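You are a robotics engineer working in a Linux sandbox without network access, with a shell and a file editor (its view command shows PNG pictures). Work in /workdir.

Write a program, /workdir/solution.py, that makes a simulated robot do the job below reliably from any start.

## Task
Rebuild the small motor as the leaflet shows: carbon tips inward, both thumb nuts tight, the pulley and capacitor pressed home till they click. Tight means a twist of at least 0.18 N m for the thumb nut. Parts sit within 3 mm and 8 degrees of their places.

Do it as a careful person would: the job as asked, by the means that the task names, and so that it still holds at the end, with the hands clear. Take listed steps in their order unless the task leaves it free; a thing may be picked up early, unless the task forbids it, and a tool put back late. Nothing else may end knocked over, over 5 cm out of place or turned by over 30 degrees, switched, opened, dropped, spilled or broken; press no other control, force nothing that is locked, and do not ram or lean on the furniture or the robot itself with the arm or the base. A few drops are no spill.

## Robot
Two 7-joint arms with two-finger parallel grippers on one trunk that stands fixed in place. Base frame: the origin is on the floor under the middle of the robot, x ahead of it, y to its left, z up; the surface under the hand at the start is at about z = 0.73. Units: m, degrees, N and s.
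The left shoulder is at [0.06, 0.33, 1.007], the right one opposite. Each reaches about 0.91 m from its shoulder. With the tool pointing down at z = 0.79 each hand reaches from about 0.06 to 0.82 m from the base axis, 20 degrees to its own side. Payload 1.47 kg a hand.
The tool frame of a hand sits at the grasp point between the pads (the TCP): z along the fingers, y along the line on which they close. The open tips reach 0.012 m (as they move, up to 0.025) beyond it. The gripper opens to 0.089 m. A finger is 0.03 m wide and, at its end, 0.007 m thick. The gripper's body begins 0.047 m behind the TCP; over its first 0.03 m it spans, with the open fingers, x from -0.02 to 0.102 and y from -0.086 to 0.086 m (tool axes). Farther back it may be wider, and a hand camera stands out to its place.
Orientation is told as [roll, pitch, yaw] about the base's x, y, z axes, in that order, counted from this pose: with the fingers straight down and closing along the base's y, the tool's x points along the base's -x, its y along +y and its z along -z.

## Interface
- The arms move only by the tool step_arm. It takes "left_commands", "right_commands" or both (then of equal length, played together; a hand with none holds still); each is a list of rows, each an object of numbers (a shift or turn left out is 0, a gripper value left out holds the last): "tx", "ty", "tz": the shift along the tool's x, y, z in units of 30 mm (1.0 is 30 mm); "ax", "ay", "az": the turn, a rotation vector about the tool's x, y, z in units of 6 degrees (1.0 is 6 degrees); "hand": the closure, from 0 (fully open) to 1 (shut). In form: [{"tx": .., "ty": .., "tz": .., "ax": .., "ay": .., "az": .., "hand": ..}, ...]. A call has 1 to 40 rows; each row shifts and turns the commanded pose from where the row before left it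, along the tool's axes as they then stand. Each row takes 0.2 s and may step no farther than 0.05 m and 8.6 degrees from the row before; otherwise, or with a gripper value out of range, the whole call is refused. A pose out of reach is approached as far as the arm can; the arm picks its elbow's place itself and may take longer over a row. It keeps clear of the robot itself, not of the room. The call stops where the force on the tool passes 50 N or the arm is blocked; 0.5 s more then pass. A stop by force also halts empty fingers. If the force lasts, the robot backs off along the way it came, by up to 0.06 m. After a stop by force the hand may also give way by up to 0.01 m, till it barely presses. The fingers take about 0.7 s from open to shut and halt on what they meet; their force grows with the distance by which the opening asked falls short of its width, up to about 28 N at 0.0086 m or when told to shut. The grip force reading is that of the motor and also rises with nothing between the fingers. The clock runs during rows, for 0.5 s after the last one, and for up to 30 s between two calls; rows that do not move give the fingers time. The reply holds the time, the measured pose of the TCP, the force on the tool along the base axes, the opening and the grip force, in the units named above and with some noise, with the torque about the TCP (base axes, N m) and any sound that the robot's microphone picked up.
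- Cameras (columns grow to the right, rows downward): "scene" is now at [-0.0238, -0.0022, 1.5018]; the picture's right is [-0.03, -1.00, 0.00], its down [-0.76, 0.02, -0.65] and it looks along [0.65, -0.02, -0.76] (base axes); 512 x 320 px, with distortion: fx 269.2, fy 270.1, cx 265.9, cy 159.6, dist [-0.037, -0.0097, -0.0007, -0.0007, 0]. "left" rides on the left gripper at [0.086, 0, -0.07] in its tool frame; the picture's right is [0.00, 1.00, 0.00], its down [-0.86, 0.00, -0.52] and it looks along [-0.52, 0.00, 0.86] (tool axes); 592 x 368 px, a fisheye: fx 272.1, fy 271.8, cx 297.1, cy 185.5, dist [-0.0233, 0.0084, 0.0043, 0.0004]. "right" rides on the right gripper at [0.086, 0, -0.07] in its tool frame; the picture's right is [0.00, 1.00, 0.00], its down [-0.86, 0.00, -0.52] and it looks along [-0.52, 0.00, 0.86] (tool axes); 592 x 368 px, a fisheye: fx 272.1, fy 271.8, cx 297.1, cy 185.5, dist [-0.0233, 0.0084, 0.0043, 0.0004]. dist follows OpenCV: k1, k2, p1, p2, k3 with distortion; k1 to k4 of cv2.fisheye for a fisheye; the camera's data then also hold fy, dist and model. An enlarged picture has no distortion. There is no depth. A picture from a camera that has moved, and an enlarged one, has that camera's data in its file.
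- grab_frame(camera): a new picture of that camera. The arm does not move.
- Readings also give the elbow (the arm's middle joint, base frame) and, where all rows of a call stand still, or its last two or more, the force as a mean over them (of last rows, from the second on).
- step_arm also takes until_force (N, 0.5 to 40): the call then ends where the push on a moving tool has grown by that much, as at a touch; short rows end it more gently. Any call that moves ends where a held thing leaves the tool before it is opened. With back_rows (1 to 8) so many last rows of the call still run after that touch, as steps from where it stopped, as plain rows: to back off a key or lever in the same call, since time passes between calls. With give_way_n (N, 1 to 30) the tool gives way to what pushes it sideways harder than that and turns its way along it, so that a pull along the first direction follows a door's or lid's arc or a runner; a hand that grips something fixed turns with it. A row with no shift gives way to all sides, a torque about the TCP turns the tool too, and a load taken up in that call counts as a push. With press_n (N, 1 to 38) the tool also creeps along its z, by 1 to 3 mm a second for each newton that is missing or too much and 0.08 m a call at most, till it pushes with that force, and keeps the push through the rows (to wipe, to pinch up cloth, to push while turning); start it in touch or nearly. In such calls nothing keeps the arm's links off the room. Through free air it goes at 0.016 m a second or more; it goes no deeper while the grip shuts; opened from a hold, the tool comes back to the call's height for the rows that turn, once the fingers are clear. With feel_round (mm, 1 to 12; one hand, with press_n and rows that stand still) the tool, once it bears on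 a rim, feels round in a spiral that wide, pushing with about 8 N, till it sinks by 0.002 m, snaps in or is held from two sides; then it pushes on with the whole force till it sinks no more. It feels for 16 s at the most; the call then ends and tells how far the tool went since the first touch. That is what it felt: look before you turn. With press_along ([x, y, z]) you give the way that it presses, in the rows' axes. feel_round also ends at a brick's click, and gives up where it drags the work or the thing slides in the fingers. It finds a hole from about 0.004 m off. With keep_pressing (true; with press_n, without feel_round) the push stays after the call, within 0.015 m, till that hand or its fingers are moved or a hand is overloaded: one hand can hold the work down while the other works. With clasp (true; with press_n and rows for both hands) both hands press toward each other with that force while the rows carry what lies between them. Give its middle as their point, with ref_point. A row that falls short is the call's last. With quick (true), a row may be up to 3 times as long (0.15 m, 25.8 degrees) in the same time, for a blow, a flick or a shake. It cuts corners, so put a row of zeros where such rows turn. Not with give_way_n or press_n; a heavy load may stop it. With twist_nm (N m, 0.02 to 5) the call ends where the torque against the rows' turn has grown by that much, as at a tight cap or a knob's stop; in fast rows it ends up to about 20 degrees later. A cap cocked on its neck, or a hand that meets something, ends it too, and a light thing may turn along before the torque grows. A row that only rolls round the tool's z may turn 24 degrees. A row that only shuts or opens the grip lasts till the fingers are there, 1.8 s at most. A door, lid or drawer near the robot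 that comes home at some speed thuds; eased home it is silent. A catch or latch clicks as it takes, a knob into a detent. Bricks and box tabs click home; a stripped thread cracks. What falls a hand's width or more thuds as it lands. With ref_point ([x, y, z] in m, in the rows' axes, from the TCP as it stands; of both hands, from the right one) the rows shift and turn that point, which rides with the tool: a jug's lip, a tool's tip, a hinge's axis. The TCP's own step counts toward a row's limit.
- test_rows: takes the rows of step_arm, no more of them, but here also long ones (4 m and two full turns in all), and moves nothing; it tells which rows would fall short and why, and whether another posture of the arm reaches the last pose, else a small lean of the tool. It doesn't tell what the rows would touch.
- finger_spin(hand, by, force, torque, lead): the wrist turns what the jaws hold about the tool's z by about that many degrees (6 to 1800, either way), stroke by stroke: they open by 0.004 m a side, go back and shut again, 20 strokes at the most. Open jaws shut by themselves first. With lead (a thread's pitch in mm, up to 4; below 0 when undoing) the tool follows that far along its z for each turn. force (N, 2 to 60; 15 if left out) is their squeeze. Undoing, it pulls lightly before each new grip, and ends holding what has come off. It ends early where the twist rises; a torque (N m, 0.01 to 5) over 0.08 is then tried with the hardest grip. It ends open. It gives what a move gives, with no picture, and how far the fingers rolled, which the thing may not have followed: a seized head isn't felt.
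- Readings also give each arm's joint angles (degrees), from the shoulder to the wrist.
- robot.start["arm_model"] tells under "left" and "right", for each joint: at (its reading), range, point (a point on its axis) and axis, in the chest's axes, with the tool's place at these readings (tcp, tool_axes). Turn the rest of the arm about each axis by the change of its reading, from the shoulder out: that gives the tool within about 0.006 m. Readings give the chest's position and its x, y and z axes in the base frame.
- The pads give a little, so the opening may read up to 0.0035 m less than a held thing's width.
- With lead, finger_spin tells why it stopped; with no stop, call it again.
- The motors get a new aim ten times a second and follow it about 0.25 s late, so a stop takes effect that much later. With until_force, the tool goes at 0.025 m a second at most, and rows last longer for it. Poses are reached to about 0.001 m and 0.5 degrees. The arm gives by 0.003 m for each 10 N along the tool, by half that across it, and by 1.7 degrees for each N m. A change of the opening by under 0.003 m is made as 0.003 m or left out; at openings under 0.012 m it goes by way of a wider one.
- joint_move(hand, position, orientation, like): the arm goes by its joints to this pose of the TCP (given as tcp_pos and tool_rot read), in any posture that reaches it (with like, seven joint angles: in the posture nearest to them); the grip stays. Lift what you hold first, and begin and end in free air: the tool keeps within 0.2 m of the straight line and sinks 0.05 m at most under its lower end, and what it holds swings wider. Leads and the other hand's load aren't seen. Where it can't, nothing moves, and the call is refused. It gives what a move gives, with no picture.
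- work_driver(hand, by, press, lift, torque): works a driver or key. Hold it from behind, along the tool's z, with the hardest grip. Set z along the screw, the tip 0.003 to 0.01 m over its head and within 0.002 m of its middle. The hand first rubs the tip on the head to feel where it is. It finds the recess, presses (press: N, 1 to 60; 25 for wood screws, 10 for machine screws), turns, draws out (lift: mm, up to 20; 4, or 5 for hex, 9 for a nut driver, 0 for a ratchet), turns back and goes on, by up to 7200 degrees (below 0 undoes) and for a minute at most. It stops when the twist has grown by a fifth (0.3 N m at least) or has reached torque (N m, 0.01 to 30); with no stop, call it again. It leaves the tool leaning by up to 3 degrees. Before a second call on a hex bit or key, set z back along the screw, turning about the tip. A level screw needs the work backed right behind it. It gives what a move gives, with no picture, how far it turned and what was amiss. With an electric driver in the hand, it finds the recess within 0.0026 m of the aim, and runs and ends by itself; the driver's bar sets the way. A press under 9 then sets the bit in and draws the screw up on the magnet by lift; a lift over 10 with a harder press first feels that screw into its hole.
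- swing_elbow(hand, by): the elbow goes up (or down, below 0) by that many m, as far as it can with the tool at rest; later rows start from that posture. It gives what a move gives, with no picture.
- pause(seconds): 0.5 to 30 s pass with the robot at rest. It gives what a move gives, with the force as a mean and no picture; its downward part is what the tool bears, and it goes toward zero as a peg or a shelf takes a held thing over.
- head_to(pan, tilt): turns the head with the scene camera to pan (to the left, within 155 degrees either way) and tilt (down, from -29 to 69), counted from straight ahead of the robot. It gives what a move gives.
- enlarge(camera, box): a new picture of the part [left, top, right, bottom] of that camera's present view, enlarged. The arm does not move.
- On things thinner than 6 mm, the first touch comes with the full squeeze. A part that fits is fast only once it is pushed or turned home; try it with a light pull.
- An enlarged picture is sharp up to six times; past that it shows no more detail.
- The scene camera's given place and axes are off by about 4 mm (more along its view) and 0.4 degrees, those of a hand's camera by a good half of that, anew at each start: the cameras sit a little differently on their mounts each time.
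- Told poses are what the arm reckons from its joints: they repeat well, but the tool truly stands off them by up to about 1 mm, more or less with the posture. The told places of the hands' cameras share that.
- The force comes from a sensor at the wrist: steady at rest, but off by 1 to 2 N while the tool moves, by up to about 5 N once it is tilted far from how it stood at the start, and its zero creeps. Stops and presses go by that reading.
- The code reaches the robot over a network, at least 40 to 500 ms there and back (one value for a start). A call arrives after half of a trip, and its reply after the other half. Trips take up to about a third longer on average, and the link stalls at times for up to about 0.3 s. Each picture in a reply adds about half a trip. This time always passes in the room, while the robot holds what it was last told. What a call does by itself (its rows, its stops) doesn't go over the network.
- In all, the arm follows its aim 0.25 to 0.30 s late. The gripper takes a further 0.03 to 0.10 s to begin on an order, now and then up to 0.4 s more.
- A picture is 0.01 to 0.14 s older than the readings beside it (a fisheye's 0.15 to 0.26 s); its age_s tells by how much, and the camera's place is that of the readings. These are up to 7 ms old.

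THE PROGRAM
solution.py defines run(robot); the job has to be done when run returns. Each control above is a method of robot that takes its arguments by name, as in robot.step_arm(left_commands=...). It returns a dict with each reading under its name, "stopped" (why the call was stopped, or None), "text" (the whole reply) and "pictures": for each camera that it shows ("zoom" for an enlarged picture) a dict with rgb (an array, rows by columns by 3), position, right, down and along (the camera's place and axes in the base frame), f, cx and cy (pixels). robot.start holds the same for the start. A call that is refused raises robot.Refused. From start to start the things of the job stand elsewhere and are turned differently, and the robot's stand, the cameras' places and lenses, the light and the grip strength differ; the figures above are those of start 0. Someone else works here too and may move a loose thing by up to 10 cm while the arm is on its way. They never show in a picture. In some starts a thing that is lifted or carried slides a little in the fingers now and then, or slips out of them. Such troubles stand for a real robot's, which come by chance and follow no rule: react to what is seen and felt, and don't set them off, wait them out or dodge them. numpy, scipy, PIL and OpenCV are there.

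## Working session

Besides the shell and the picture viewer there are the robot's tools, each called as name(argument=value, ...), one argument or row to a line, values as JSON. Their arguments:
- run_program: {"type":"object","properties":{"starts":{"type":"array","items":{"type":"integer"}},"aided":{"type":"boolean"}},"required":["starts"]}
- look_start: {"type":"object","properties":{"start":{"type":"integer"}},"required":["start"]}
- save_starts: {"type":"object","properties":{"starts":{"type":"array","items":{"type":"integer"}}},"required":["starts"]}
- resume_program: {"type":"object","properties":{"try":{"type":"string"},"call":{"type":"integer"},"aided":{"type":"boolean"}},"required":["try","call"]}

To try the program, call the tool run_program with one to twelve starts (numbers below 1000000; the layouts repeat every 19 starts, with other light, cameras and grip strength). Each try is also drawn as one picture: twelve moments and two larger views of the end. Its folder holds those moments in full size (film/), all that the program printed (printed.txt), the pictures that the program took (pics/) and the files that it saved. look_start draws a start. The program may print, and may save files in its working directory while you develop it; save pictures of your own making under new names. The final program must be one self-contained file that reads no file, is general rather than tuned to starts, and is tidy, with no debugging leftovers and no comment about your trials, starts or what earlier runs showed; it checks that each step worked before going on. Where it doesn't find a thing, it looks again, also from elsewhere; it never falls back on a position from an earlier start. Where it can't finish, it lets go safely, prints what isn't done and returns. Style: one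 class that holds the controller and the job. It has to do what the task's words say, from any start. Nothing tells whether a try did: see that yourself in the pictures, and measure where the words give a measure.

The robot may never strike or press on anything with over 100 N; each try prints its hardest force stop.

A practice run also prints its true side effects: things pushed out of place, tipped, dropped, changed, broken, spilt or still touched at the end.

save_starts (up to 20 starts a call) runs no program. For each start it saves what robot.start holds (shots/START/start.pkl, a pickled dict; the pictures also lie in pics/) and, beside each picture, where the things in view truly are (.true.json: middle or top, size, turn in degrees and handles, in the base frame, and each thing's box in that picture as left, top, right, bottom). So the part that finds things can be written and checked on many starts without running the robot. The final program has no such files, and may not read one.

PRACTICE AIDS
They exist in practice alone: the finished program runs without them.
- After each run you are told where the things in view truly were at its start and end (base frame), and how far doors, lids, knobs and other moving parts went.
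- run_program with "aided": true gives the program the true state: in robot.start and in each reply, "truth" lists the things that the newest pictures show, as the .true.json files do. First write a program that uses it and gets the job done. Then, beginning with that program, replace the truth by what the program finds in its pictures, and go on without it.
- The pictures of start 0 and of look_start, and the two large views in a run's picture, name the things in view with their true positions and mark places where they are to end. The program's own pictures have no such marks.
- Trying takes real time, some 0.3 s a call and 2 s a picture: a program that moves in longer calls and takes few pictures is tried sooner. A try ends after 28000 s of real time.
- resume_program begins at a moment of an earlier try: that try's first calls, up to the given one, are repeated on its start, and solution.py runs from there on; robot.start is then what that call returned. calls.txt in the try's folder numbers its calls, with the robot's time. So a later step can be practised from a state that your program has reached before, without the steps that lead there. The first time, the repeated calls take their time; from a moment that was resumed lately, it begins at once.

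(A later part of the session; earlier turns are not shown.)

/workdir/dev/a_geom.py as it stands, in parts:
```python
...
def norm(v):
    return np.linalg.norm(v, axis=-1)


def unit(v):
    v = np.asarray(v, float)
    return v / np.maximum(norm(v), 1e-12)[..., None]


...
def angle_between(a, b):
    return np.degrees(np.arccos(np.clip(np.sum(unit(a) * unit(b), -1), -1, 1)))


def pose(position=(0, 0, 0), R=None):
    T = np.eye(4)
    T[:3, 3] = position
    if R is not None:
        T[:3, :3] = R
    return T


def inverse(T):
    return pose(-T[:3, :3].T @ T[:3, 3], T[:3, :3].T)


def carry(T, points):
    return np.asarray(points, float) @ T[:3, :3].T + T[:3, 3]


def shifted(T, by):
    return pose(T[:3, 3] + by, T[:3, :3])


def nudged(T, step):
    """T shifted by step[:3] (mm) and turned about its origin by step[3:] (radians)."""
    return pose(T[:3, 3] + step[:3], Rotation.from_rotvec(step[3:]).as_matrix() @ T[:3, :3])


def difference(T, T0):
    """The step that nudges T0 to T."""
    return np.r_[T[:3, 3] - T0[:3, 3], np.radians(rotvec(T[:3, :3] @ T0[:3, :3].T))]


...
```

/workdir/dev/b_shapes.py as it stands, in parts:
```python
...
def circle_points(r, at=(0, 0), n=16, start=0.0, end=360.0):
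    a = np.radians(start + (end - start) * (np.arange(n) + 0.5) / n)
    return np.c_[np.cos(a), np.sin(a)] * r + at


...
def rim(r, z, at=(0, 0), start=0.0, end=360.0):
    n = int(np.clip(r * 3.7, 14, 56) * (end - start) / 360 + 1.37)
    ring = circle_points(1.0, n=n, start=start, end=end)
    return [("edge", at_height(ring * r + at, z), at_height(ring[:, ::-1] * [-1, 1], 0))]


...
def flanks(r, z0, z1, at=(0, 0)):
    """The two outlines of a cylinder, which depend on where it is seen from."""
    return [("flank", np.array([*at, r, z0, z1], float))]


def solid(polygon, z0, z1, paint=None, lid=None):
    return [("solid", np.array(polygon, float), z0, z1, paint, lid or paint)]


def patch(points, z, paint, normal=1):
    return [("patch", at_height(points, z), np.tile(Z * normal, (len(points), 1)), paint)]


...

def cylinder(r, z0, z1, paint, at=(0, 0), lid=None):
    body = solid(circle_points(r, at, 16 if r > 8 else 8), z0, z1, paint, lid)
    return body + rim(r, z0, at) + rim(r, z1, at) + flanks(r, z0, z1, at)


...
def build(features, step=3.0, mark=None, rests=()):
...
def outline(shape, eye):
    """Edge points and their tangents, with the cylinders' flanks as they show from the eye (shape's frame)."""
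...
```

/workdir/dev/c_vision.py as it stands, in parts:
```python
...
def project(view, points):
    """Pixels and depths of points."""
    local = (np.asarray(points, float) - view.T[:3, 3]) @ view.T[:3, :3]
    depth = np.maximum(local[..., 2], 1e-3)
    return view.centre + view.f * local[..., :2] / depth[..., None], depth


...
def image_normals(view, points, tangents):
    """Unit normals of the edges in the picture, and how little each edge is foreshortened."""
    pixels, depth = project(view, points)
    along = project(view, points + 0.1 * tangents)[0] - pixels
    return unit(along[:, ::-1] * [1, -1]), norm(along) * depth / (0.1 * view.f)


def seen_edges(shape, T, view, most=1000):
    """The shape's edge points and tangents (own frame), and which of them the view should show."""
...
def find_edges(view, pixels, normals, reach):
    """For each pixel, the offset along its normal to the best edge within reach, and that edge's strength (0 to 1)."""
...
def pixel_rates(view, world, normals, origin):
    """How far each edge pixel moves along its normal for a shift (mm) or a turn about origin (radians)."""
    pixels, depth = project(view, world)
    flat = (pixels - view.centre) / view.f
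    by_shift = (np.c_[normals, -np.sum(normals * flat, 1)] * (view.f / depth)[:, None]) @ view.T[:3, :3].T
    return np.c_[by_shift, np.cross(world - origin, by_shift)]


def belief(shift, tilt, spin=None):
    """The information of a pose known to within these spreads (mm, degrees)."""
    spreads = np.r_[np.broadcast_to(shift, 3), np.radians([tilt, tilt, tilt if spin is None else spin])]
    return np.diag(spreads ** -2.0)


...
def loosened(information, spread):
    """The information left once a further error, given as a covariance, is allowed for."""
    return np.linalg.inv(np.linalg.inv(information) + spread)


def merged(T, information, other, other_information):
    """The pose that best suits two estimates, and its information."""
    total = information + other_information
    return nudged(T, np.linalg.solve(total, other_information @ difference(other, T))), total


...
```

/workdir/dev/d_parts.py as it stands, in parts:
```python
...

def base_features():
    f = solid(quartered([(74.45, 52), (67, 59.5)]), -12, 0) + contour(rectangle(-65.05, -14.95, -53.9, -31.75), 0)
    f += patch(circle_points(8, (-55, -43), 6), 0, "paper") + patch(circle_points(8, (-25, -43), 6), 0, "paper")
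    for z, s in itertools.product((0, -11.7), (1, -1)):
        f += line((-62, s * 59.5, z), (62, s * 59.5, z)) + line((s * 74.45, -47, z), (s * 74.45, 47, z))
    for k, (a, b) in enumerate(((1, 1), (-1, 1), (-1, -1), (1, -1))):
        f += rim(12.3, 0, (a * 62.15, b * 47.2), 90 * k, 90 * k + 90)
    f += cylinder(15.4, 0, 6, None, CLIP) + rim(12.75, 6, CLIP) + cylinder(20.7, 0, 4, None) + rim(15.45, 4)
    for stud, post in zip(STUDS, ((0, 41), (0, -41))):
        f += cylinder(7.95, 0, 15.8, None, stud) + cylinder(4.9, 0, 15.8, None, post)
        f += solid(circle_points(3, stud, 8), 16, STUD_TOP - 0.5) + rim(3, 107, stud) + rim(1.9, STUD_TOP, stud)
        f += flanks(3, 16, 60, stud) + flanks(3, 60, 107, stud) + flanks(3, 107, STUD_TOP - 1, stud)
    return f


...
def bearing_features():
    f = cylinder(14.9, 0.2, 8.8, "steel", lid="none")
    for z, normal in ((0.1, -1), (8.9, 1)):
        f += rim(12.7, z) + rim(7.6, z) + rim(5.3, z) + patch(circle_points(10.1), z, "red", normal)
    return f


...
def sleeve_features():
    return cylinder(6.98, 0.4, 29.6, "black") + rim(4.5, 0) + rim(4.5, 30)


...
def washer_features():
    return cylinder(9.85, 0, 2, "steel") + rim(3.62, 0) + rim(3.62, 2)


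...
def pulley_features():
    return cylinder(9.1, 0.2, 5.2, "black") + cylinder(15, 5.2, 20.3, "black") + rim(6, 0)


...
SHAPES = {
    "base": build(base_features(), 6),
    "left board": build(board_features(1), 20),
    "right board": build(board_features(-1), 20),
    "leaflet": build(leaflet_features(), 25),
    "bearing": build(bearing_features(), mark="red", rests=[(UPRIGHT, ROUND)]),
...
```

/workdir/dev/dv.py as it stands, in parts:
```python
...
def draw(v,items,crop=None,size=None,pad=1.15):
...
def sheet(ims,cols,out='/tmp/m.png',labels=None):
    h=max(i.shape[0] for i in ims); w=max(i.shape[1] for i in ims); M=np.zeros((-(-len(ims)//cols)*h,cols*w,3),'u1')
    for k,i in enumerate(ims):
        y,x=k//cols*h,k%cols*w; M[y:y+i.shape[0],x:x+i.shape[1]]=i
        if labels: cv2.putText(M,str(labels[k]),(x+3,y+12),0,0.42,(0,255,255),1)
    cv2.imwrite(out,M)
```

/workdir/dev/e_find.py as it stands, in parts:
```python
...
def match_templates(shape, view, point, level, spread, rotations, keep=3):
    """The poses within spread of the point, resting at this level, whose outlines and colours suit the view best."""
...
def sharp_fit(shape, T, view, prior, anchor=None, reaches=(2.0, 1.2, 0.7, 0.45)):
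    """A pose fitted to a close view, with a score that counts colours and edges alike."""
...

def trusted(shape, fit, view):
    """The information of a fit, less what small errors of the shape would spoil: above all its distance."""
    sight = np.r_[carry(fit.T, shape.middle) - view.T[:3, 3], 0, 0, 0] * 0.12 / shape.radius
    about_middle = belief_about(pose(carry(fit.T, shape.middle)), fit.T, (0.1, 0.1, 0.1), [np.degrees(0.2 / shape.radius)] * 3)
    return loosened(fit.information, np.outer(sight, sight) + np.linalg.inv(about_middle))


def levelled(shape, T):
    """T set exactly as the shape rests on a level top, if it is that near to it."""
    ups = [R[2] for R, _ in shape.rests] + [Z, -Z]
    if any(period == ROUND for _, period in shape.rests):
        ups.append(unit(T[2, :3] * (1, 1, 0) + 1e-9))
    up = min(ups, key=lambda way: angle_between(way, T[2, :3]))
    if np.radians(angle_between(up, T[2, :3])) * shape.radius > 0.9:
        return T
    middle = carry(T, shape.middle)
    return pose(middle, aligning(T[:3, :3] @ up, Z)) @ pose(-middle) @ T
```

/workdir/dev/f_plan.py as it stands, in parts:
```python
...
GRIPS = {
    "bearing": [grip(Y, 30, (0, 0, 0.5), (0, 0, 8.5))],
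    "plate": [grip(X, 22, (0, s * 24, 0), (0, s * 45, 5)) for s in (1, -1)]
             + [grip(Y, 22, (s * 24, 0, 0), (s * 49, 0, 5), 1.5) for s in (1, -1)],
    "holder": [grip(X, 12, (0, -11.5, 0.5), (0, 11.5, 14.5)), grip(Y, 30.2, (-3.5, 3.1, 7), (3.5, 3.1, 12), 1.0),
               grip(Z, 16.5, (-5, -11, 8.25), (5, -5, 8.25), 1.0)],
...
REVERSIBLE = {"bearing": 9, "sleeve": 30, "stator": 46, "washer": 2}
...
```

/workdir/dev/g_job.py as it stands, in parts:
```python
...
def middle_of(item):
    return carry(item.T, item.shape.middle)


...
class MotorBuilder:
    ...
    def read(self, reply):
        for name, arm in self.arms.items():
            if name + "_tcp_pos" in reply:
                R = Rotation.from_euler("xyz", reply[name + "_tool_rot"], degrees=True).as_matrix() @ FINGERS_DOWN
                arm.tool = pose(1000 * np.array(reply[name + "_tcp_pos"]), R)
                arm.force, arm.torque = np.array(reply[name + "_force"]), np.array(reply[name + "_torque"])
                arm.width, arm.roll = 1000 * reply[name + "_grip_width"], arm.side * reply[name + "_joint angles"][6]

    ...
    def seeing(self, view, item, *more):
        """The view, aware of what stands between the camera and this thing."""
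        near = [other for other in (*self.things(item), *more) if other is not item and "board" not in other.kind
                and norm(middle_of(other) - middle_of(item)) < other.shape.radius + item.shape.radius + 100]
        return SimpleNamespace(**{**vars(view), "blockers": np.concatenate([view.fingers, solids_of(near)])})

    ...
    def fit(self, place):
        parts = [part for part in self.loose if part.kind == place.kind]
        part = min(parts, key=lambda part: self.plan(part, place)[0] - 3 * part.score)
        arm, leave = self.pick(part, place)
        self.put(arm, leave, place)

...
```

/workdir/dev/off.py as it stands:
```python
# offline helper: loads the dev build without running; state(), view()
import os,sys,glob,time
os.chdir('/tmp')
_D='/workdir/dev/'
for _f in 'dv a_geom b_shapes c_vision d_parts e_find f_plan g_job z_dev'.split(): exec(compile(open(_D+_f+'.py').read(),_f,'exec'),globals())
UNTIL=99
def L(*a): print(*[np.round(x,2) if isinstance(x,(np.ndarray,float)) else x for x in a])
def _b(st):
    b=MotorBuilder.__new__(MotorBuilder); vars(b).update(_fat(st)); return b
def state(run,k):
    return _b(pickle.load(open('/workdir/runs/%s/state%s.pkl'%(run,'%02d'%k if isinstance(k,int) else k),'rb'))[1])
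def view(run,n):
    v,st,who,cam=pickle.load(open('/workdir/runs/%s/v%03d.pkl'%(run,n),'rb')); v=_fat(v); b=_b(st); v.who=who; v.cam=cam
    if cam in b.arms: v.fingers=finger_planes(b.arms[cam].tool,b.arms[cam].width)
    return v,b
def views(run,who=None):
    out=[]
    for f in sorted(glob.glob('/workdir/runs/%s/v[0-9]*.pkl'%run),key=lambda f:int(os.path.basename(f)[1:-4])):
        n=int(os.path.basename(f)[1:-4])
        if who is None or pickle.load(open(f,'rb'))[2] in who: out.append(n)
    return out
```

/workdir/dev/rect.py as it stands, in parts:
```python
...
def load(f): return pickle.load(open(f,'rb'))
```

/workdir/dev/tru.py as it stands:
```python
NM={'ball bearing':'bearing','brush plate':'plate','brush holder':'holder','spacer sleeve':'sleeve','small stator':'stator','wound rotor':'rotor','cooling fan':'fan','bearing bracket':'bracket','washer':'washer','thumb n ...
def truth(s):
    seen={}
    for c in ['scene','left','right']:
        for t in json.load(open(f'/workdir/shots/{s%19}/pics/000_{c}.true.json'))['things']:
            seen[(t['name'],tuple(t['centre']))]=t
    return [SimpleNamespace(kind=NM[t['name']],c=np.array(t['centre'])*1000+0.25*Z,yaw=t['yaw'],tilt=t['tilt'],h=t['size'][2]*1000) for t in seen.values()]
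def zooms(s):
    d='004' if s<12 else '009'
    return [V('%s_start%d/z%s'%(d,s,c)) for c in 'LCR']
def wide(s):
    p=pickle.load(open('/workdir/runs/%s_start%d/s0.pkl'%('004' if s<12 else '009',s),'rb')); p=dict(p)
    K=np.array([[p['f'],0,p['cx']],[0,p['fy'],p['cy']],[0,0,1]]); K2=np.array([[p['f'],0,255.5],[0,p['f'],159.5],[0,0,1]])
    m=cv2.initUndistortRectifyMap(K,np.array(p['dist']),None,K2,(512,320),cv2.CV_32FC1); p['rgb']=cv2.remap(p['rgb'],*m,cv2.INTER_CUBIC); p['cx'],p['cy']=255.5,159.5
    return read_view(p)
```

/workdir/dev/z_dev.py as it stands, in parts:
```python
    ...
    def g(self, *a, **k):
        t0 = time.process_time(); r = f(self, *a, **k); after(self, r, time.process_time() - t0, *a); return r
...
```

```bash
cd /workdir/dev; cat > ds.py <<'E'
# dataset of look pairs with truth from run 014
exec(open('/workdir/dev/off.py').read()); exec(open('/workdir/dev/tru.py').read())
def L(*a): pass
import re
def truths(run,n):
    out=[]
    for k in (n,n-1,n+1,31,32):
        f='/workdir/runs/%s/truth%d.pkl'%(run,k)
        if os.path.exists(f): out+=[SimpleNamespace(kind=NM.get(t['name'],t['name']),c=np.array(t['centre'])*1000,yaw=t['yaw'],tilt=t['tilt'],z=np.array(t['foot_top_z'])*1000) for t in pickle.load(open(f,'rb')) if 'centre' in t and 'tilt' in t]
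    return out
def dataset():
    D=[]
    for run in sorted(os.path.basename(r) for r in glob.glob('/workdir/runs/014_*')):
        cur=None
        for l in open('/workdir/runs/%s/log.txt'%run):
            m=re.match(r'\[(\d+) \d+\] PART (\w+) (\d+)',l)
            if m: cur=SimpleNamespace(run=run,kind=m[2],i=int(m[3]),n=[]); D.append(cur)
            m=re.match(r'\[(\d+) \d+\]   view (left|right)',l)
            if m and cur: cur.n.append(int(m[1]))
    for d in D:
        d.truth=None
        if d.n:
            v,b=view(d.run,d.n[-1]); c=middle_of(b.loose[d.i]); tr=[t for t in truths(d.run,d.n[-1]) if t.kind==d.kind and norm(t.c-c)<25]
            d.truth=tr[0] if tr else None; d.T=b.loose[d.i].T; d.score=b.loose[d.i].score
    return [d for d in D if d.n]
if not os.path.exists('/tmp/DS.pkl'): pickle.dump(dataset(),open('/tmp/DS.pkl','wb'))
DS=pickle.load(open('/tmp/DS.pkl','rb'))
def box_mid(kind,T):
    p=carry(T,SHAPES[kind].skin); return carry(T,SHAPES[kind].middle),p[:,2].min(),p[:,2].max()
def err(d,T):
    m,lo,hi=box_mid(d.kind,T); t=d.truth; tilt=angle_between(T[:3,2],Z)
    if d.kind in REVERSIBLE: tilt=min(tilt,180-tilt)
    return (m-t.c if t else np.zeros(3)),tilt,(t.tilt if t else -1)
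E
cat > /tmp/a.py <<'E'
exec(open('/workdir/dev/ds.py').read())
for k in GRIPS:
    print(k)
    for d in DS:
        if d.kind==k:
            e,t,tt=err(d,d.T); print('  %s/%d %s t%.0f/%d s%.2f'%(d.run[-2:],d.n[0],np.round(e).astype(int) if d.truth else '-',t,tt,d.score),end=';')
    print()
E
OMP_NUM_THREADS=1 python /tmp/a.py | tr -s ' '; grep -h MOUNT ../runs/014*/log.txt | cut -c1-110
```

```text
bearing
 19/82 [0 0 0] t0/0 s1.08; 19/86 [-1 0 4] t28/6 s0.79; 20/44 [1 2 0] t0/0 s1.10; 20/71 [-1 0 1] t0/0 s1.16; 21/64 [1 1 0] t0/0 s0.99; 21/72 [ 0 -1 1] t0/0 s0.94; 22/36 [-2 -1 0] t21/22 s1.05; 22/95 [ 1 -2 0] t0/0 s1.04; 26/52 [0 1 1] t0/0 s0.94; 26/56 [1 1 0] t0/0 s0.99; 28/86 [ 0 -3 0] t0/0 s0.96; 30/36 [-3 -2 0] t29/28 s1.00; 30/79 [ 0 -2 -1] t0/0 s1.12; 37/36 [0 0 0] t0/0 s1.05; 37/68 [0 0 0] t0/0 s1.05;
plate
 19/44 [0 1 0] t0/0 s1.21; 20/40 [-1 1 1] t0/0 s1.17; 21/60 [ 0 1 -1] t0/0 s1.17; 22/40 [0 0 0] t0/0 s1.07; 26/48 [0 0 1] t0/0 s1.10; 28/33 [-1 1 0] t0/0 s1.17; 30/52 [2 0 0] t0/0 s1.11; 37/52 [0 1 0] t0/0 s1.21;
holder
 19/36 [-1 -1 -4] t0/0 s1.15; 19/48 [0 3 2] t0/0 s1.18; 20/36 [0 1 0] t0/0 s1.14; 20/83 [-3 -1 2] t0/0 s1.18; 21/56 [-1 -1 0] t0/0 s1.17; 22/32 [-1 2 0] t90/90 s1.12; 22/44 [ 0 -2 0] t0/0 s1.01; 26/44 [-1 1 0] t0/0 s1.11; 26/73 [-1 -2 0] t23/23 s1.17; 28/37 [-1 4 2] t0/0 s1.19; 28/54 [ 0 -1 2] t0/0 s1.20; 30/44 [2 3 0] t0/0 s1.08; 30/83 [-1 -3 4] t0/0 s1.12; 37/48 [0 0 0] t0/0 s1.13; 37/72 [-2 -1 3] t0/0 s1.23;
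sleeve
 19/40 [ 1 2 -1] t0/0 s1.13; 19/53 [-2 0 3] t90/90 s1.05; 19/74 [-3 3 -1] t0/0 s1.17; 19/98 [-2 5 -1] t0/0 s1.16; 20/48 [-1 1 0] t0/0 s1.18; 20/61 [-2 2 0] t0/0 s1.27; 20/75 [ 0 -2 0] t0/0 s1.26; 20/99 [1 2 0] t0/0 s1.24; 21/44 [-3 -4 0] t0/0 s1.18; 21/48 [-3 -5 0] t0/0 s1.24; 21/68 [-1 -4 0] t0/0 s1.23; 21/93 [-1 5 0] t0/0 s1.11; 22/48 [-1 0 0] t0/0 s1.09; 22/56 - t84/-1 s0.64; 22/67 [-2 0 0] t0/0 s1.09; 22/87 [ 1 -2 0] t0/0 s1.25; 26/36 [-1 4 0] t0/0 s1.15; 26/60 [0 1 0] t0/0 s1.19; 26/97 [-2 4 0] t0/0 s1.18; 26/101 [-1 1 0] t0/0 s1.28; 28/50 [ 2 8 14] t90/90 s1.12; 28/62 [-2 0 -1] t0/0 s1.20; 28/70 [ 0 -2 0] t0/0 s1.25; 28/94 [-2 0 -1] t0/0 s1.27; 30/40 [2 4 0] t0/0 s1.29; 30/48 [0 0 0] t0/0 s1.19; 30/69 [-1 0 0] t0/0 s1.22; 30/91 [-1 0 -1] t0/0 s1.18; 37/40 [0 0 0] t0/0 s1.27; 37/56 [-4 1 6] t90/90 s1.09; 37/60 [-1 0 -1] t0/0 s1.24; 37/64 [-1 0 0] t0/0 s1.18;
stator
 19/61 [0 0 0] t0/0 s1.16; 20/52 [-1 1 -1] t0/0 s1.10; 21/76 [ 0 -1 1] t12/12 s1.04; 22/52 [-1 0 1] t13/12 s0.99; 26/64 [0 1 0] t0/0 s1.05; 28/45 [-1 1 -1] t0/0 s1.16; 30/60 [2 0 0] t0/0 s1.12; 37/84 [ 0 1 -1] t16/16 s1.16;
rotor
 19/110 [0 8 0] t1/0 s0.89; 20/103 [1 6 0] t1/0 s0.93; 21/105 [ 0 11 0] t2/0 s0.91; 22/103 [2 6 0] t2/0 s1.01; 26/109 [-2 -1 -1] t90/90 s0.82; 28/102 [1 2 0] t2/0 s0.89; 30/107 [-1 0 2] t2/0 s0.91; 37/76 [-1 -2 0] t1/0 s1.07;
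fan
 19/106 [-2 0 -1] t0/0 s1.17; 20/107 [-1 -1 -1] t0/0 s1.16; 21/101 [-1 1 0] t0/0 s1.07; 22/99 [ 1 -2 0] t0/0 s1.20; 26/105 [ 0 0 -1] t0/0 s1.23; 28/98 [ 1 -2 0] t0/0 s1.21; 30/103 [-1 -2 -1] t0/0 s1.20; 37/105 [ 0 -2 0] t0/0 s1.21;
bracket
 19/102 [-1 1 0] t21/21 s1.16; 20/95 [-1 0 -2] t2/2 s1.19; 21/97 [ 2 -1 -1] t1/0 s1.16; 22/91 [1 0 0] t7/7 s1.25; 26/89 [ 0 -1 -2] t0/0 s1.18; 28/90 [ 0 0 -1] t0/0 s1.17; 30/95 [ 0 -1 -1] t2/3 s1.09; 37/101 [ 0 -1 0] t16/16 s1.19;
washer
 19/90 [-1 -4 -6] t0/0 s1.13; 19/94 [-1 4 -5] t0/0 s1.19; 20/65 - t8/-1 s0.61; 20/87 [ 0 -5 -5] t8/0 s1.09; 21/85 [-2 5 -4] t0/0 s1.11; 21/89 [-2 4 -3] t0/0 s1.15; 22/79 [-1 3 -6] t0/0 s1.08; 22/83 [ 1 -3 -2] t0/0 s1.08; 26/81 [ 0 -2 -3] t0/0 s1.16; 26/85 [-1 2 2] t0/0 s1.15; 28/78 [-1 2 -5] t0/0 s1.19; 28/82 [ 0 -2 -1] t0/0 s1.07; 30/77 - t12/-1 s0.67; 30/87 [-1 0 -1] t0/3 s0.84; 37/93 [ 0 -4 -3] t0/0 s1.05; 37/97 [ 0 -4 -3] t0/0 s1.03;
nut
 19/70 [-2 4 -1] t0/0 s0.91; 19/78 - t0/-1 s1.14; 20/67 [-3 -1 0] t0/0 s1.20; 20/79 [-1 1 0] t0/0 s0.97; 21/40 - t0/-1 s1.15; 21/52 [-1 -3 0] t0/0 s1.17; 22/71 [ 1 -3 0] t0/0 s1.14; 22/75 - t0/-1 s1.17; 26/40 [0 0 0] t0/0 s1.08; 26/77 - t0/-1 s1.16; 28/58 - t0/-1 s1.19; 28/66 [ 0 -1 0] t0/0 s0.99; 30/56 [ 0 -1 -1] t0/0 s1.20; 30/99 - t0/-1 s1.01; 37/44 [-1 0 0] t0/0 s1.20; 37/89 - t0/-1 s1.18;
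capacitor
 19/57 - t90/-1 s1.19; 20/56 - t90/-1 s1.14; 21/80 - t90/-1 s1.17; 22/58 - t73/-1 s1.11; 26/68 - t90/-1 s1.19; 28/41 - t90/-1 s1.11; 30/64 - t90/-1 s1.18; 37/80 - t93/-1 s1.15;
pulley
 19/66 - t86/-1 s1.04; 20/91 - t0/-1 s1.21; 21/36 - t0/-1 s1.03; 22/63 - t90/-1 s1.16; 26/93 - t86/-1 s1.08; 28/74 - t0/-1 s1.34; 30/73 - t0/-1 s0.99; 37/32 - t26/-1 s1.17;
[16 50] MOUNT left [ 0.96 -0.22  2.38] [0.06 0.02 0.16] base [605.5   0.6 743. ] z[0.003 0.    1.   ] yaw-90.3
[27 82] MOUNT right [ 0.42 -0.68 -0.4 ] [-0.01  0.17  0.07] base [603.5   0.3 743.7] z[ 0.003 -0.002  1.   ] y
[34 90] MOUNT head [-3.15  1.07 -4.07] [ 0.12 -0.03 -0.11] left board [593.5 260.6 738.6] z[0.001 0.001 1.   ]
[16 50] MOUNT left [-1.03 -2.12  2.67] [-0.04 -0.16  0.04] base [654.  -49.4 743.7] z[0.004 0.002 1.   ] yaw-9
[27 82] MOUNT right [ 0.33 -1.75 -4.02] [-0.08  0.19 -0.17] base [653.7 -51.  743.9] z[0.003 0.001 1.   ] yaw-
[34 89] MOUNT head [ 6.55  2.36 -0.39] [ 0.1  -0.08  0.3 ] left board [642.8 209.1 738.8] z[-0.  0.  1.] yaw-8
[16 51] MOUNT left [ 0.05 -0.12  0.12] [ 0.09  0.14 -0.06] base [554.8 148.7 742.5] z[ 0.004 -0.     1.   ] ya
[27 86] MOUNT right [ 0.39  0.61 -1.01] [-0.05 -0.13 -0.11] base [555.  150.2 744.5] z[ 0.003 -0.     1.   ] y
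[34 94] MOUNT head [-1.01 -0.31  4.23] [ 0.04 -0.41 -0.29] left board [545.  390.2 739.2] z[-0.001  0.     1. 
[15 45] MOUNT left [-0.82 -0.01 -0.18] [-0.09 -0.15  0.04] base [654.2 -50.4 743.5] z[0.004 0.002 1.   ] yaw-8
[26 77] MOUNT right [-0.07 -0.8   4.48] [ 0.18  0.04 -0.07] base [655.3 -51.6 744.3] z[0.002 0.001 1.   ] yaw-
[30 84] MOUNT head [0.61 3.67 0.75] [ 0.26  0.04 -0.27] left board [645.1 208.  739.3] z[-0.001 -0.     1.   ]
[16 51] MOUNT left [-0.6  -0.63  3.28] [ 0.16 -0.17  0.17] base [654.4 100.5 743.5] z[0.003 0.    1.   ] yaw-8
[27 85] MOUNT right [ 0.39 -1.83 -2.98] [-0.08 -0.16  0.45] base [654.5  99.8 742.5] z[0.002 0.    1.   ] yaw-
[34 92] MOUNT head [-1.17  1.08  0.77] [-0.02 -0.07 -0.08] left board [642.8 359.8 739.2] z[-0.  0.  1.] yaw-9
[16 51] MOUNT left [-0.28 -1.23 -1.46] [-0.09 -0.17 -0.04] base [654.6 -49.1 742.8] z[0.002 0.    1.   ] yaw-9
[27 83] MOUNT right [0.12 0.99 3.53] [-0.32 -0.08  0.02] base [655.1 -51.7 744.3] z[0.001 0.001 1.   ] yaw-90.
[31 91] MOUNT head [ 1.74 -1.79 -0.11] [ 0.11 -0.2  -0.01] left board [644.1 232.6 738.7] z[0. 0. 1.] yaw-88.6
[16 51] MOUNT left [-2.87 -1.06 -2.08] [-0.23 -0.07 -0.04] base [555.6   0.5 743.1] z[0. 0. 1.] yaw-90.2
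[27 84] MOUNT right [ 1.66 -0.71  6.84] [ 0.11  0.01 -0.11] base [554.5  -1.  743.5] z[0. 0. 1.] yaw-90.1
[34 92] MOUNT head [ 3.97  3.56 -1.52] [ 0.29  0.29 -0.18] left board [544.4 259.3 739.1] z[ 0. -0.  1.] yaw-9
[15 45] MOUNT left [-0.77 -1.34 -2.52] [-0.02 -0.05 -0.23] base [704.8 150.6 743.1] z[0.001 0.    1.   ] yaw-9
[26 79] MOUNT right [ 0.15 -0.21 -1.18] [-0.18  0.24  0.18] base [704.8 148.6 743.6] z[ 0. -0.  1.] yaw-90.1
[30 87] MOUNT head [ 2.3   4.4  -2.24] [ 0.34 -0.25  0.12] left board [695.2 409.  738.8] z[0.001 0.001 1.   ]
```

```bash
cd /workdir/dev; cat dims.py; head -30 models_p.py | cut -c1-220
```

```text
exec(open('/workdir/dev/dv.py').read()); ld('a_geom','b_shapes','models_p','c_vision')
def edges_only(fs):
    of=lambda k:[f[1:] for f in fs if f[0]==k]
    return SimpleNamespace(edges=np.vstack([e[0] for e in of('edge')]),tangents=np.vstack([e[1] for e in of('edge')]),flanks=[f[0] for f in of('flank')])
def fit_dims(fn,views,Ts,fixed=(),reaches=(1.5,1,0.7,0.5,0.4,0.4),P=None,tie=None):
    P0={k:float(v.default) for k,v in inspect.signature(fn).parameters.items()}; P0.update(P or {}); P=dict(P0)
    keys=[k for k in P if k not in fixed]; n=len(keys)
    for reach in reaches:
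        sh=build(fn(**P),step=8); alt=[edges_only(fn(**{**P,k:P[k]+1e-4})) for k in keys]
        for it in range(2):
            N=n+6*len(views); H=np.eye(N)*1e-3; g=np.zeros(N)
            H[:n,:n]+=np.eye(n)*1.0; g[:n]+=np.array([P0[k]-P[k] for k in keys])
            if it: sh=build(fn(**P),step=8); alt=[edges_only(fn(**{**P,k:P[k]+1e-4})) for k in keys]
            for i,(v,T) in enumerate(zip(views,Ts)):
                p,t,s=seen_edges(sh,T,v); eye=carry(inverse(T),v.T[:3,3]); w=carry(T,p[s]); uv,d=project(v,w)
                nr=image_normals(v,w,t[s]@T[:3,:3].T)[0]; width=max(2.2,reach*v.f/np.median(d))
                r,st=find_edges(v,uv,nr,width); J=np.zeros((len(r),N)); Jp=pixel_rates(v,w,nr,T[:3,3]); J[:,n+6*i:n+6*i+6]=Jp
                for j,a in enumerate(alt):
                    q=outline(a,eye)[0]
                    if len(q)==len(p): J[:,j]=np.sum(Jp[:,:3]*(((q-p)[s]/1e-4)@T[:3,:3].T),1)
                wt=st/(1+(r/(0.4*width))**2)**2/(0.3*width)**2
                H+=J.T@(J*wt[:,None]); g+=J.T@(wt*r)
                if i:
                    B=tie if tie is not None else belief(0.3,0.15); a=slice(n,n+6); b=slice(n+6*i,n+6*i+6); e=difference(T,Ts[0])
                    H[a,a]+=B;H[b,b]+=B;H[a,b]-=B;H[b,a]-=B; g[b]-=B@e; g[a]+=B@e
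            H[n:,n:]+=np.kron(np.eye(len(views)),belief(3,3))
            x=np.linalg.solve(H,g)
            for j,k in enumerate(keys): P[k]+=x[j]
            Ts=[nudged(T,x[n+6*i:n+6*i+6]) for i,T in enumerate(Ts)]
    return P,Ts
def fmt(P): return ','.join('%s=%.2f'%kv for kv in P.items())
PAINTS=("green","wood","paper","black","grey","steel","brass","copper","red","brown","blue","cream","iron")
def base(th=11.7,hx=74.45,hy=59.5,cr=12.3,lx0=-65.05,lx1=-14.95,ly0=-53.9,ly1=-31.75,cx=56,cy=-42,co=15.4,ci=12.75,ch=6,so=20.7,si=15.45,sh=4,br=7.95,bh=15.8,py=41,pr=4.9,sx=40,sr=3,t0=107,t1=123.6,t2=124.6,tr=1.9):
    f=solid(quartered([(hx,hy-cr*0.6),(hx-cr*0.6,hy)]),-th,0,"green")
    for z in (0,-th):
        for s in (1,-1): f+=line((-hx+cr,s*hy,z),(hx-cr,s*hy,z))+line((s*hx,-hy+cr,z),(s*hx,hy-cr,z))
    for k,(a,b) in enumerate(((1,1),(-1,1),(-1,-1),(1,-1))): f+=rim(cr,0,(a*(hx-cr),b*(hy-cr)),90*k,90*k+90)
    f+=contour(rectangle(lx0,lx1,ly0,ly1),0)
    f+=cylinder(co,0,ch,None,(cx,cy))+rim(ci,ch,(cx,cy))+cylinder(so,0,sh,None)+rim(si,sh)
    for s in (1,-1):
        at=(s*sx,0)
        f+=cylinder(br,0,bh,None,at)+cylinder(pr,0,bh,None,(0,s*py))+solid(circle_points(sr,at,8),bh,t1)+flanks(sr,bh,60,at)+flanks(sr,60,t0,at)+flanks(sr,t0,t1,at)+rim(sr,t0,at)+rim(tr,t2,at)
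    return f
def bearing(r=15,h=9,s1=12.4,s0=7.7,b=5.2):
    f=cylinder(r,0,h,"steel",lid="none")
    for z in (0,h): f+=rim(s1,z)+rim(s0,z)+rim(b,z)
    return f
def plate(L=50,W=46,a=11,c=21,h=5,hr=3.4,sx=40,cr=12.2,px=9.3,p0=15,p1=46,ph=9,ix=7.5,i0=17,i1=44):
    o=quartered([(L,a),(c,a),(a,c),(a,W)])
    f=solid(rectangle(-L,L,-a,a),0,h,"brown")+solid(rectangle(-a,a,-W,W),0,h,"brown")+solid(quartered([(c,a),(a,c)]),0,h,"brown")
    f+=contour(o,0)+contour(o,h)+rim(cr,h)+rim(hr,h,(sx,0))+rim(hr,h,(-sx,0))
    for s in (1,-1): f+=solid(rectangle(-px,px,s*p0,s*p1),h,ph,"brown")+contour(rectangle(-px,px,s*p0,s*p1),ph)+contour(rectangle(-ix,ix,s*i0,s*i1),ph)
    return f
def holder(w=6,l=12,h=15.5,tw=3.5,tl=18,t0=4,t1=12,cw=5,c0=-11.5,c1=-5.5,ch=17):
    return block(rectangle(-w,w,-l,l),0,h,"brass")+block(rectangle(-tw,tw,l,tl),t0,t1,"black")+solid(rectangle(-cw,cw,c0,c1),h,ch,"black")+contour(rectangle(-cw,cw,c0,c1),ch)
def sleeve(r=7,h=30,b=4.4):
    return cylinder(r,0,h,"black")+rim(b,0)+rim(b,h)
def stator(L=48,a=9,c=24,W=29,h=24,br=20,hr=3.4,sx=40,ch=11,c0=21,c1=29,ca=48,tw=3.7):
    f=block(quartered([(L,a),(c,W)]),0,h,"iron")
    for z in (0,h):
        f+=rim(br,z)+rim(hr,z,(sx,0))+rim(hr,z,(-sx,0))
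```

```bash
cd /workdir/dev; cat > /tmp/a.py <<'E'
exec(open('/workdir/dev/ds.py').read())
ims=[];lab=[]
for k,sel in (('bearing',(1,6,7)),('sleeve',(0,1,20)),('washer',(0,5)),('rotor',(0,4)),('capacitor',(0,3)),('pulley',(0,7,1)),('nut',(0,)),('holder',(5,8))):
    ds=[d for d in DS if d.kind==k]
    for i in sel:
        d=ds[i]
        for n in (d.n*2)[:2]:
            v,b=view(d.run,n); ims.append(draw(v,[(SHAPES[k],d.T)],0,200,1.25) if n==d.n[0] else draw(v,[(SHAPES[k],shifted(d.T,0*Z),(0,0,0))][:1],0,200,1.4)); lab.append('%s/%d'%(d.run[-2:],n))
sheet(ims,8,labels=lab)
E
OMP_NUM_THREADS=1 python /tmp/a.py
```

```text
(no output)
```

View /tmp/m.png

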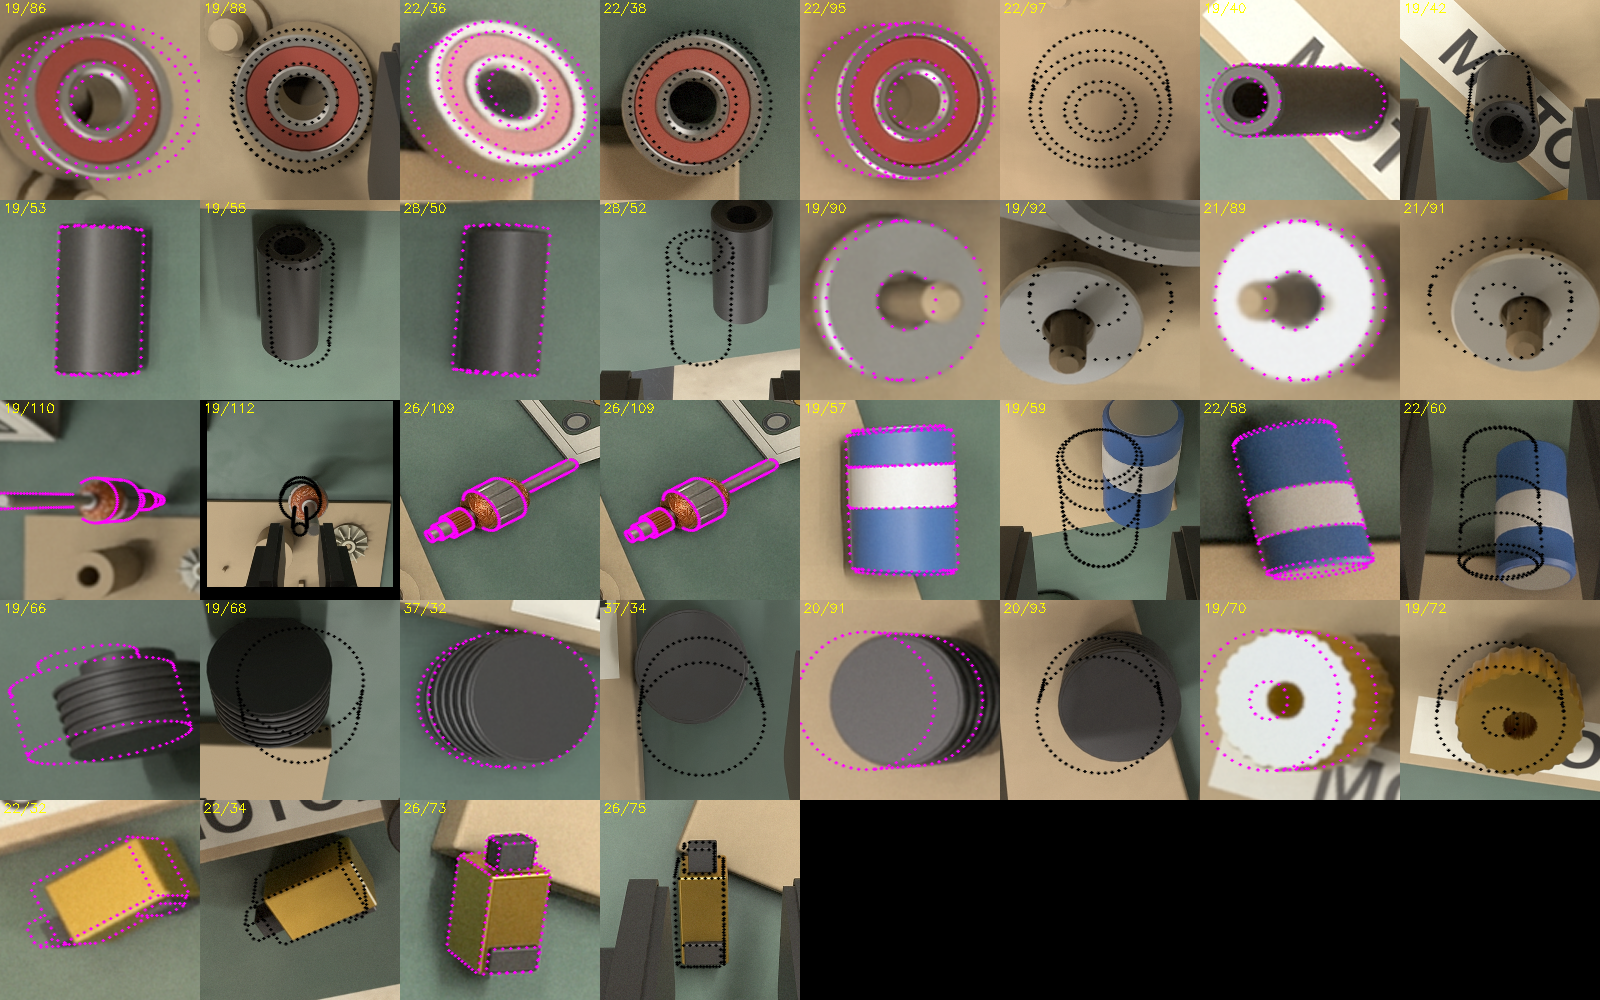

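```bash
cd /workdir/dev; python - <<'E'
s=open('b_shapes.py').read()
s=s.replace('''def cylinder(r, z0, z1, paint, at=(0, 0), lid=None):
    body = solid(circle_points(r, at, 16 if r > 8 else 8), z0, z1, paint, lid)
    return body + rim(r, z0, at) + rim(r, z1, at) + flanks(r, z0, z1, at)
''','''def cylinder(r, z0, z1, paint, at=(0, 0), lid=None, bevel=0.0):
    body = solid(circle_points(r - bevel, at, 16 if r > 8 else 8), z0, z1, paint, lid)
    return body + rim(r - bevel, z0, at) + rim(r - bevel, z1, at) + flanks(r, z0, z1, at)
''')
open('b_shapes.py','w').write(s)
s=open('d_parts.py').read()
s=s.replace('''    f = cylinder(14.9, 0.2, 8.8, "steel", lid="none")
    for z, normal in ((0.1, -1), (8.9, 1)):
        f += rim(12.7, z) + rim(7.6, z) + rim(5.3, z) + patch(circle_points(10.1), z, "red", normal)
''','''    f = cylinder(14.95, 0.1, 8.9, "steel", lid="none", bevel=0.2)
    for z, normal in ((0.1, -1), (8.9, 1)):
        f += rim(12.5, z) + rim(7.6, z) + rim(5.3, z) + patch(circle_points(10.1), z, "red", normal)
''')
s=s.replace('cylinder(6.98, 0.4, 29.6, "black") + rim(4.5, 0) + rim(4.5, 30)','cylinder(6.98, 0.1, 29.9, "black", bevel=0.2) + rim(4.5, 0.1) + rim(4.5, 29.9)')
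s=s.replace('cylinder(9.85, 0, 2, "steel") + rim(3.62, 0) + rim(3.62, 2)','cylinder(9.85, 0.05, 1.95, "steel") + rim(3.62, 0.05) + rim(3.62, 1.95)')
s=s.replace('cylinder(15, 5.2, 20.3, "black")','cylinder(15, 5.2, 20.3, "black", bevel=0.3)')
open('d_parts.py','w').write(s)

s=open('e_find.py').read()
a=s.index('def trusted'); b=s.index('def levelled')
s=s[:a]+'''def sight_spread(view, point, across, along):
    """The covariance of a point seen from the view; across is in mm, along a share of the distance."""
    sight = (point - view.T[:3, 3]) * along
    return np.outer(sight, sight) + across ** 2 * np.eye(3)


def trusted(shape, fit, view, along):
    """The information of a fit about the shape's middle, less what small errors of the shape and the camera spoil."""
    lever = np.eye(6)
    lever[:3, 3:] = np.cross(np.eye(3), fit.T[:3, :3] @ shape.middle).T
    spread = lever @ np.linalg.inv(fit.information) @ lever.T + np.diag([0, 0, 0, 1, 1, 1]) * (0.2 / shape.radius) ** 2
    spread[:3, :3] += sight_spread(view, carry(fit.T, shape.middle), 0.1, along)
    return np.linalg.inv(spread)


'''+s[b:]
open('e_find.py','w').write(s)
E
cat > dims2.py <<'E'
exec(open('/workdir/dev/ds.py').read())
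import ast
SRC=open('/workdir/dev/d_parts.py').read()
def param_fn(kind):
    fn=[n for n in ast.parse(SRC).body if isinstance(n,ast.FunctionDef) and n.name==kind+'_features'][0]
    vals=[]
    class Tr(ast.NodeTransformer):
        def visit_Call(s,n):
            if getattr(n.func,'id','') in ('range','turn','circle_points','patch','product'): return n
            return s.generic_visit(n)
        def visit_keyword(s,n): return n if n.arg=='n' else s.generic_visit(n)
        def visit_Subscript(s,n): return n
        def visit_Constant(s,n):
            if isinstance(n.value,(int,float)) and n.value not in (0,1):
                if n.value not in vals: vals.append(n.value)
                return ast.parse('_P[%d]'%vals.index(n.value),mode='eval').body
            return n
    fn=Tr().visit(fn); fn.name='_f'; fn.args.args=[ast.arg('_P')]; g=dict(globals()); exec(compile(ast.fix_missing_locations(ast.Module([fn],[])),'x','exec'),g)
    return g['_f'],np.array(vals,float)
def edges_only(fs):
    of=lambda k:[f[1:] for f in fs if f[0]==k]
    return SimpleNamespace(edges=np.vstack([e[0] for e in of('edge')]),tangents=np.vstack([e[1] for e in of('edge')]),flanks=[f[0] for f in of('flank')])
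def second(kind,T,v,spread=18):
    sh=SHAPES[kind]; st=match_templates(sh,v,carry(T,sh.middle),carry(T,sh.skin)[:,2].min(),spread,[T[:3,:3]],1)
    return sharp_fit(sh,st[0],v,belief(6,2.5),reaches=(2.5,2,1.2,0.7,0.45)) if st else None
def instances(kind):
    sh=SHAPES[kind]; out=[]; C=pose(sh.middle)
    for d in DS:
        if d.kind!=kind or len(d.n)<2 or d.score<0.85: continue
        (v1,b),(v2,b2)=view(d.run,d.n[0]),view(d.run,d.n[1]); p=b2.loose[d.i]; v1,v2=b2.seeing(v1,p),b2.seeing(v2,p)
        f1=second(kind,d.T,v1,10); f2=second(kind,f1.T,v2)
        if not f2 or f2.support<0.5: continue
        I1=loosened(trusted(sh,f1,v1,0.03),np.linalg.inv(belief(0.6,0.5))); M,_=merged(f2.T@C,trusted(sh,f2,v2,0.012),pose(carry(f1.T,sh.middle),f2.T[:3,:3]),I1)
        out.append(SimpleNamespace(d=d,v=v2,v1=v1,T=f2.T,m1=carry(f1.T,sh.middle),stereo=M@inverse(C),f1=f1,f2=f2))
    return out
def fit_dims(kind,I,fixed=(),sig=0.35):
    fn,P0=param_fn(kind); P=P0.copy(); n=len(P); mid=SHAPES[kind].middle
    for reach in (0.9,0.7,0.5,0.45,0.4,0.4):
        sh=build(fn(P),step=8); alt=[edges_only(fn(P+1e-4*e)) for e in np.eye(n)]
        w0=np.array([1e4 if any(abs(p-f)<1e-6 for f in fixed) else sig**-2 for p in P0]); H=np.diag(w0); g=w0*(P0-P); back=[]
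        for x in I:
            v,T=x.v,x.T; p,t,s=seen_edges(sh,T,v); eye=carry(inverse(T),v.T[:3,3]); w=carry(T,p[s]); uv,d=project(v,w)
            nr=image_normals(v,w,t[s]@T[:3,:3].T)[0]; width=max(2.2,reach*v.f/np.median(d))
            r,st=find_edges(v,uv,nr,width); Jp=pixel_rates(v,w,nr,T[:3,3]); Jd=np.zeros((len(r),n))
            for j,a in enumerate(alt):
                q=outline(a,eye)[0]
                if len(q)==len(p): Jd[:,j]=np.sum(Jp[:,:3]*(((q-p)[s]/1e-4)@T[:3,:3].T),1)
            wt=st/(1+(r/(0.4*width))**2)**2/(0.3*width)**2*min(1,60/len(r))
            A=Jp.T@(Jp*wt[:,None]); B=Jp.T@(Jd*wt[:,None]); ga=Jp.T@(wt*r)
            m=carry(T,mid); lev=np.c_[np.eye(3),np.cross(np.eye(3),T[:3,:3]@mid).T]
            W=np.linalg.inv(sight_spread(x.v1,x.m1,0.6,0.1)); A+=lev.T@W@lev; ga+=lev.T@W@(x.m1-m)
            tr=x.d.truth
            if tr and kind not in ('holder','rotor'): A+=lev.T@lev/0.7**2; ga+=lev.T@(tr.c+0.25*Z-m)/0.7**2
            flat=levelled(sh.__class__(**{**vars(SHAPES[kind]),'radius':12}),T) if not tr or tr.tilt%90==0 else T
            Wr=np.diag(np.radians([0.4,0.4,5] if flat is not T else [4,4,5])**-2.); A[3:,3:]+=Wr; ga[3:]+=Wr@difference(flat,T)[3:]
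            Ai=np.linalg.inv(A); H+=Jd.T@(Jd*wt[:,None])-B.T@Ai@B; g+=Jd.T@(wt*r)-B.T@Ai@ga; back.append((Ai,ga,B))
        dP=np.linalg.solve(H,g); P+=dP
        for x,(Ai,ga,B) in zip(I,back): x.T=nudged(x.T,Ai@(ga-B@dP))
    sd=np.sqrt(np.diag(np.linalg.inv(H)))
    return ' '.join('%g>%.2f'%(a,b) for a,b,s in zip(P0,P,sd) if s<0.3 and abs(a-b)>0.005)
def report(kind,I):
    sh=SHAPES[kind]; dep=[(carry(x.f2.T,sh.middle)-carry(x.stereo,sh.middle))@unit(x.m1-x.v.T[:3,3]) for x in I]; e=np.array([err(x.d,x.stereo)[0] for x in I if x.d.truth]).reshape(-1,3)
    return '%s n%d sup %.2f mono-stereo %.1f+-%.1f'%(kind,len(I),np.mean([x.f2.support for x in I]),np.mean(dep),np.std(dep))+(' err %s +- %s'%(e.mean(0).round(1),e.std(0).round(1)) if len(e) else '')
if __name__=='__main__' and len(sys.argv)>1:
    FIX=dict(bearing=(0.1,8.9),sleeve=(),washer=(0.05,1.95),stator=(),rotor=())
    for k in sys.argv[1:]:
        I=instances(k); print(report(k,I)); print('    ',fit_dims(k,I,FIX.get(k,())),flush=True)
E
export OMP_NUM_THREADS=1; (python dims2.py bearing sleeve washer nut pulley capacitor > /tmp/o1 2>&1 &); python dims2.py holder plate stator rotor fan bracket > /tmp/o2 2>&1; sleep 5; cat /tmp/o1 /tmp/o2
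```

```text
bearing n13 sup 0.95 mono-stereo -0.4+-0.7 err [-0.4 -0.  -0.1] +- [0.7 1.  0.7]
     14.95>14.97 0.2>0.06 12.5>12.44 7.6>7.73 5.3>5.17
sleeve n31 sup 0.91 mono-stereo -0.5+-2.0 err [-0.1 -0.3 -0.1] +- [0.7 1.  0.7]
     6.98>6.97 0.1>-0.00 29.9>29.95 0.2>0.16 4.5>4.46
washer n13 sup 0.89 mono-stereo 0.0+-2.2 err [-0.3 -0.4 -0.1] +- [0.6 0.9 0.9]
     9.85>9.78 3.62>3.43
nut n16 sup 0.81 mono-stereo 0.8+-1.4 err [-0.3 -0.4 -0.2] +- [0.7 1.1 0.5]
     6>6.17 12.8>12.63 15.7>15.82 3.45>3.43 15.8>15.88
pulley n8 sup 0.89 mono-stereo -0.1+-3.1
     9.1>8.89 0.2>0.25 5.2>5.63 15>14.87 20.3>19.85 0.3>0.02
capacitor n8 sup 0.90 mono-stereo -6.5+-1.1
     18>18.64 29.5>30.74 38.5>40.09 12>12.41 11.2>11.80 10.5>10.48 39.8>41.55
holder n14 sup 0.93 mono-stereo -0.2+-1.4 err [-0.1  0.2 -0.3] +- [0.6 1.  0.9]
     5.85>5.92 11.85>11.80 0.2>0.16 14.9>14.69 3.7>3.54 12>12.18 18.2>18.56 6.8>6.68 12.3>12.34 5.1>5.05 11>10.74 16.5>16.79
plate n7 sup 0.83 mono-stereo -0.5+-0.7 err [ 0.   0.3 -0.4] +- [0.6 0.4 0.8]
     22>22.04 46>46.09 0.1>0.06 4.9>4.91 12.45>12.44 45.5>45.42 8.8>8.86 9.34>9.39 15.16>15.24 7.4>7.42 16.74>16.91 43.8>43.64
stator n8 sup 0.87 mono-stereo 0.0+-0.4 err [-0.2  0.4 -0.7] +- [0.7 0.6 0.6]
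     48>47.84 9>8.92 24>23.82 29>28.93 11.2>11.13 34.8>34.89 11.05>11.21 34.95>34.81 20>20.16 3.4>3.51 0.1>-0.01 46.1>46.16 3.2>3.14 21.2>21.22
rotor n6 sup 0.67 mono-stereo 8.1+-1.2 err [-0.7 -1.3  0.3] +- [0.6 1.1 1.9]
     5>4.77 7>7.07 10>10.17 19.4>18.52 75>75.14 4.3>4.01 141>140.80
fan n8 sup 0.90 mono-stereo -0.9+-0.8 err [-0.3 -0.7 -0.1] +- [0.5 0.7 0.6]
     27>27.15 0.2>0.77 1.4>1.39 10.6>10.67 5.25>5.28 10.5>10.02 0.65>0.75
bracket n8 sup 0.86 mono-stereo 0.0+-0.4 err [-0.5 -0.4  0.1] +- [0.6 0.9 0.8]
     50.9>50.85 8.9>8.91 12>12.03 21.95>21.87 0.1>0.18 7.9>8.04 19.9>19.83 13>13.16 16.4>16.33 3.5>3.51
```

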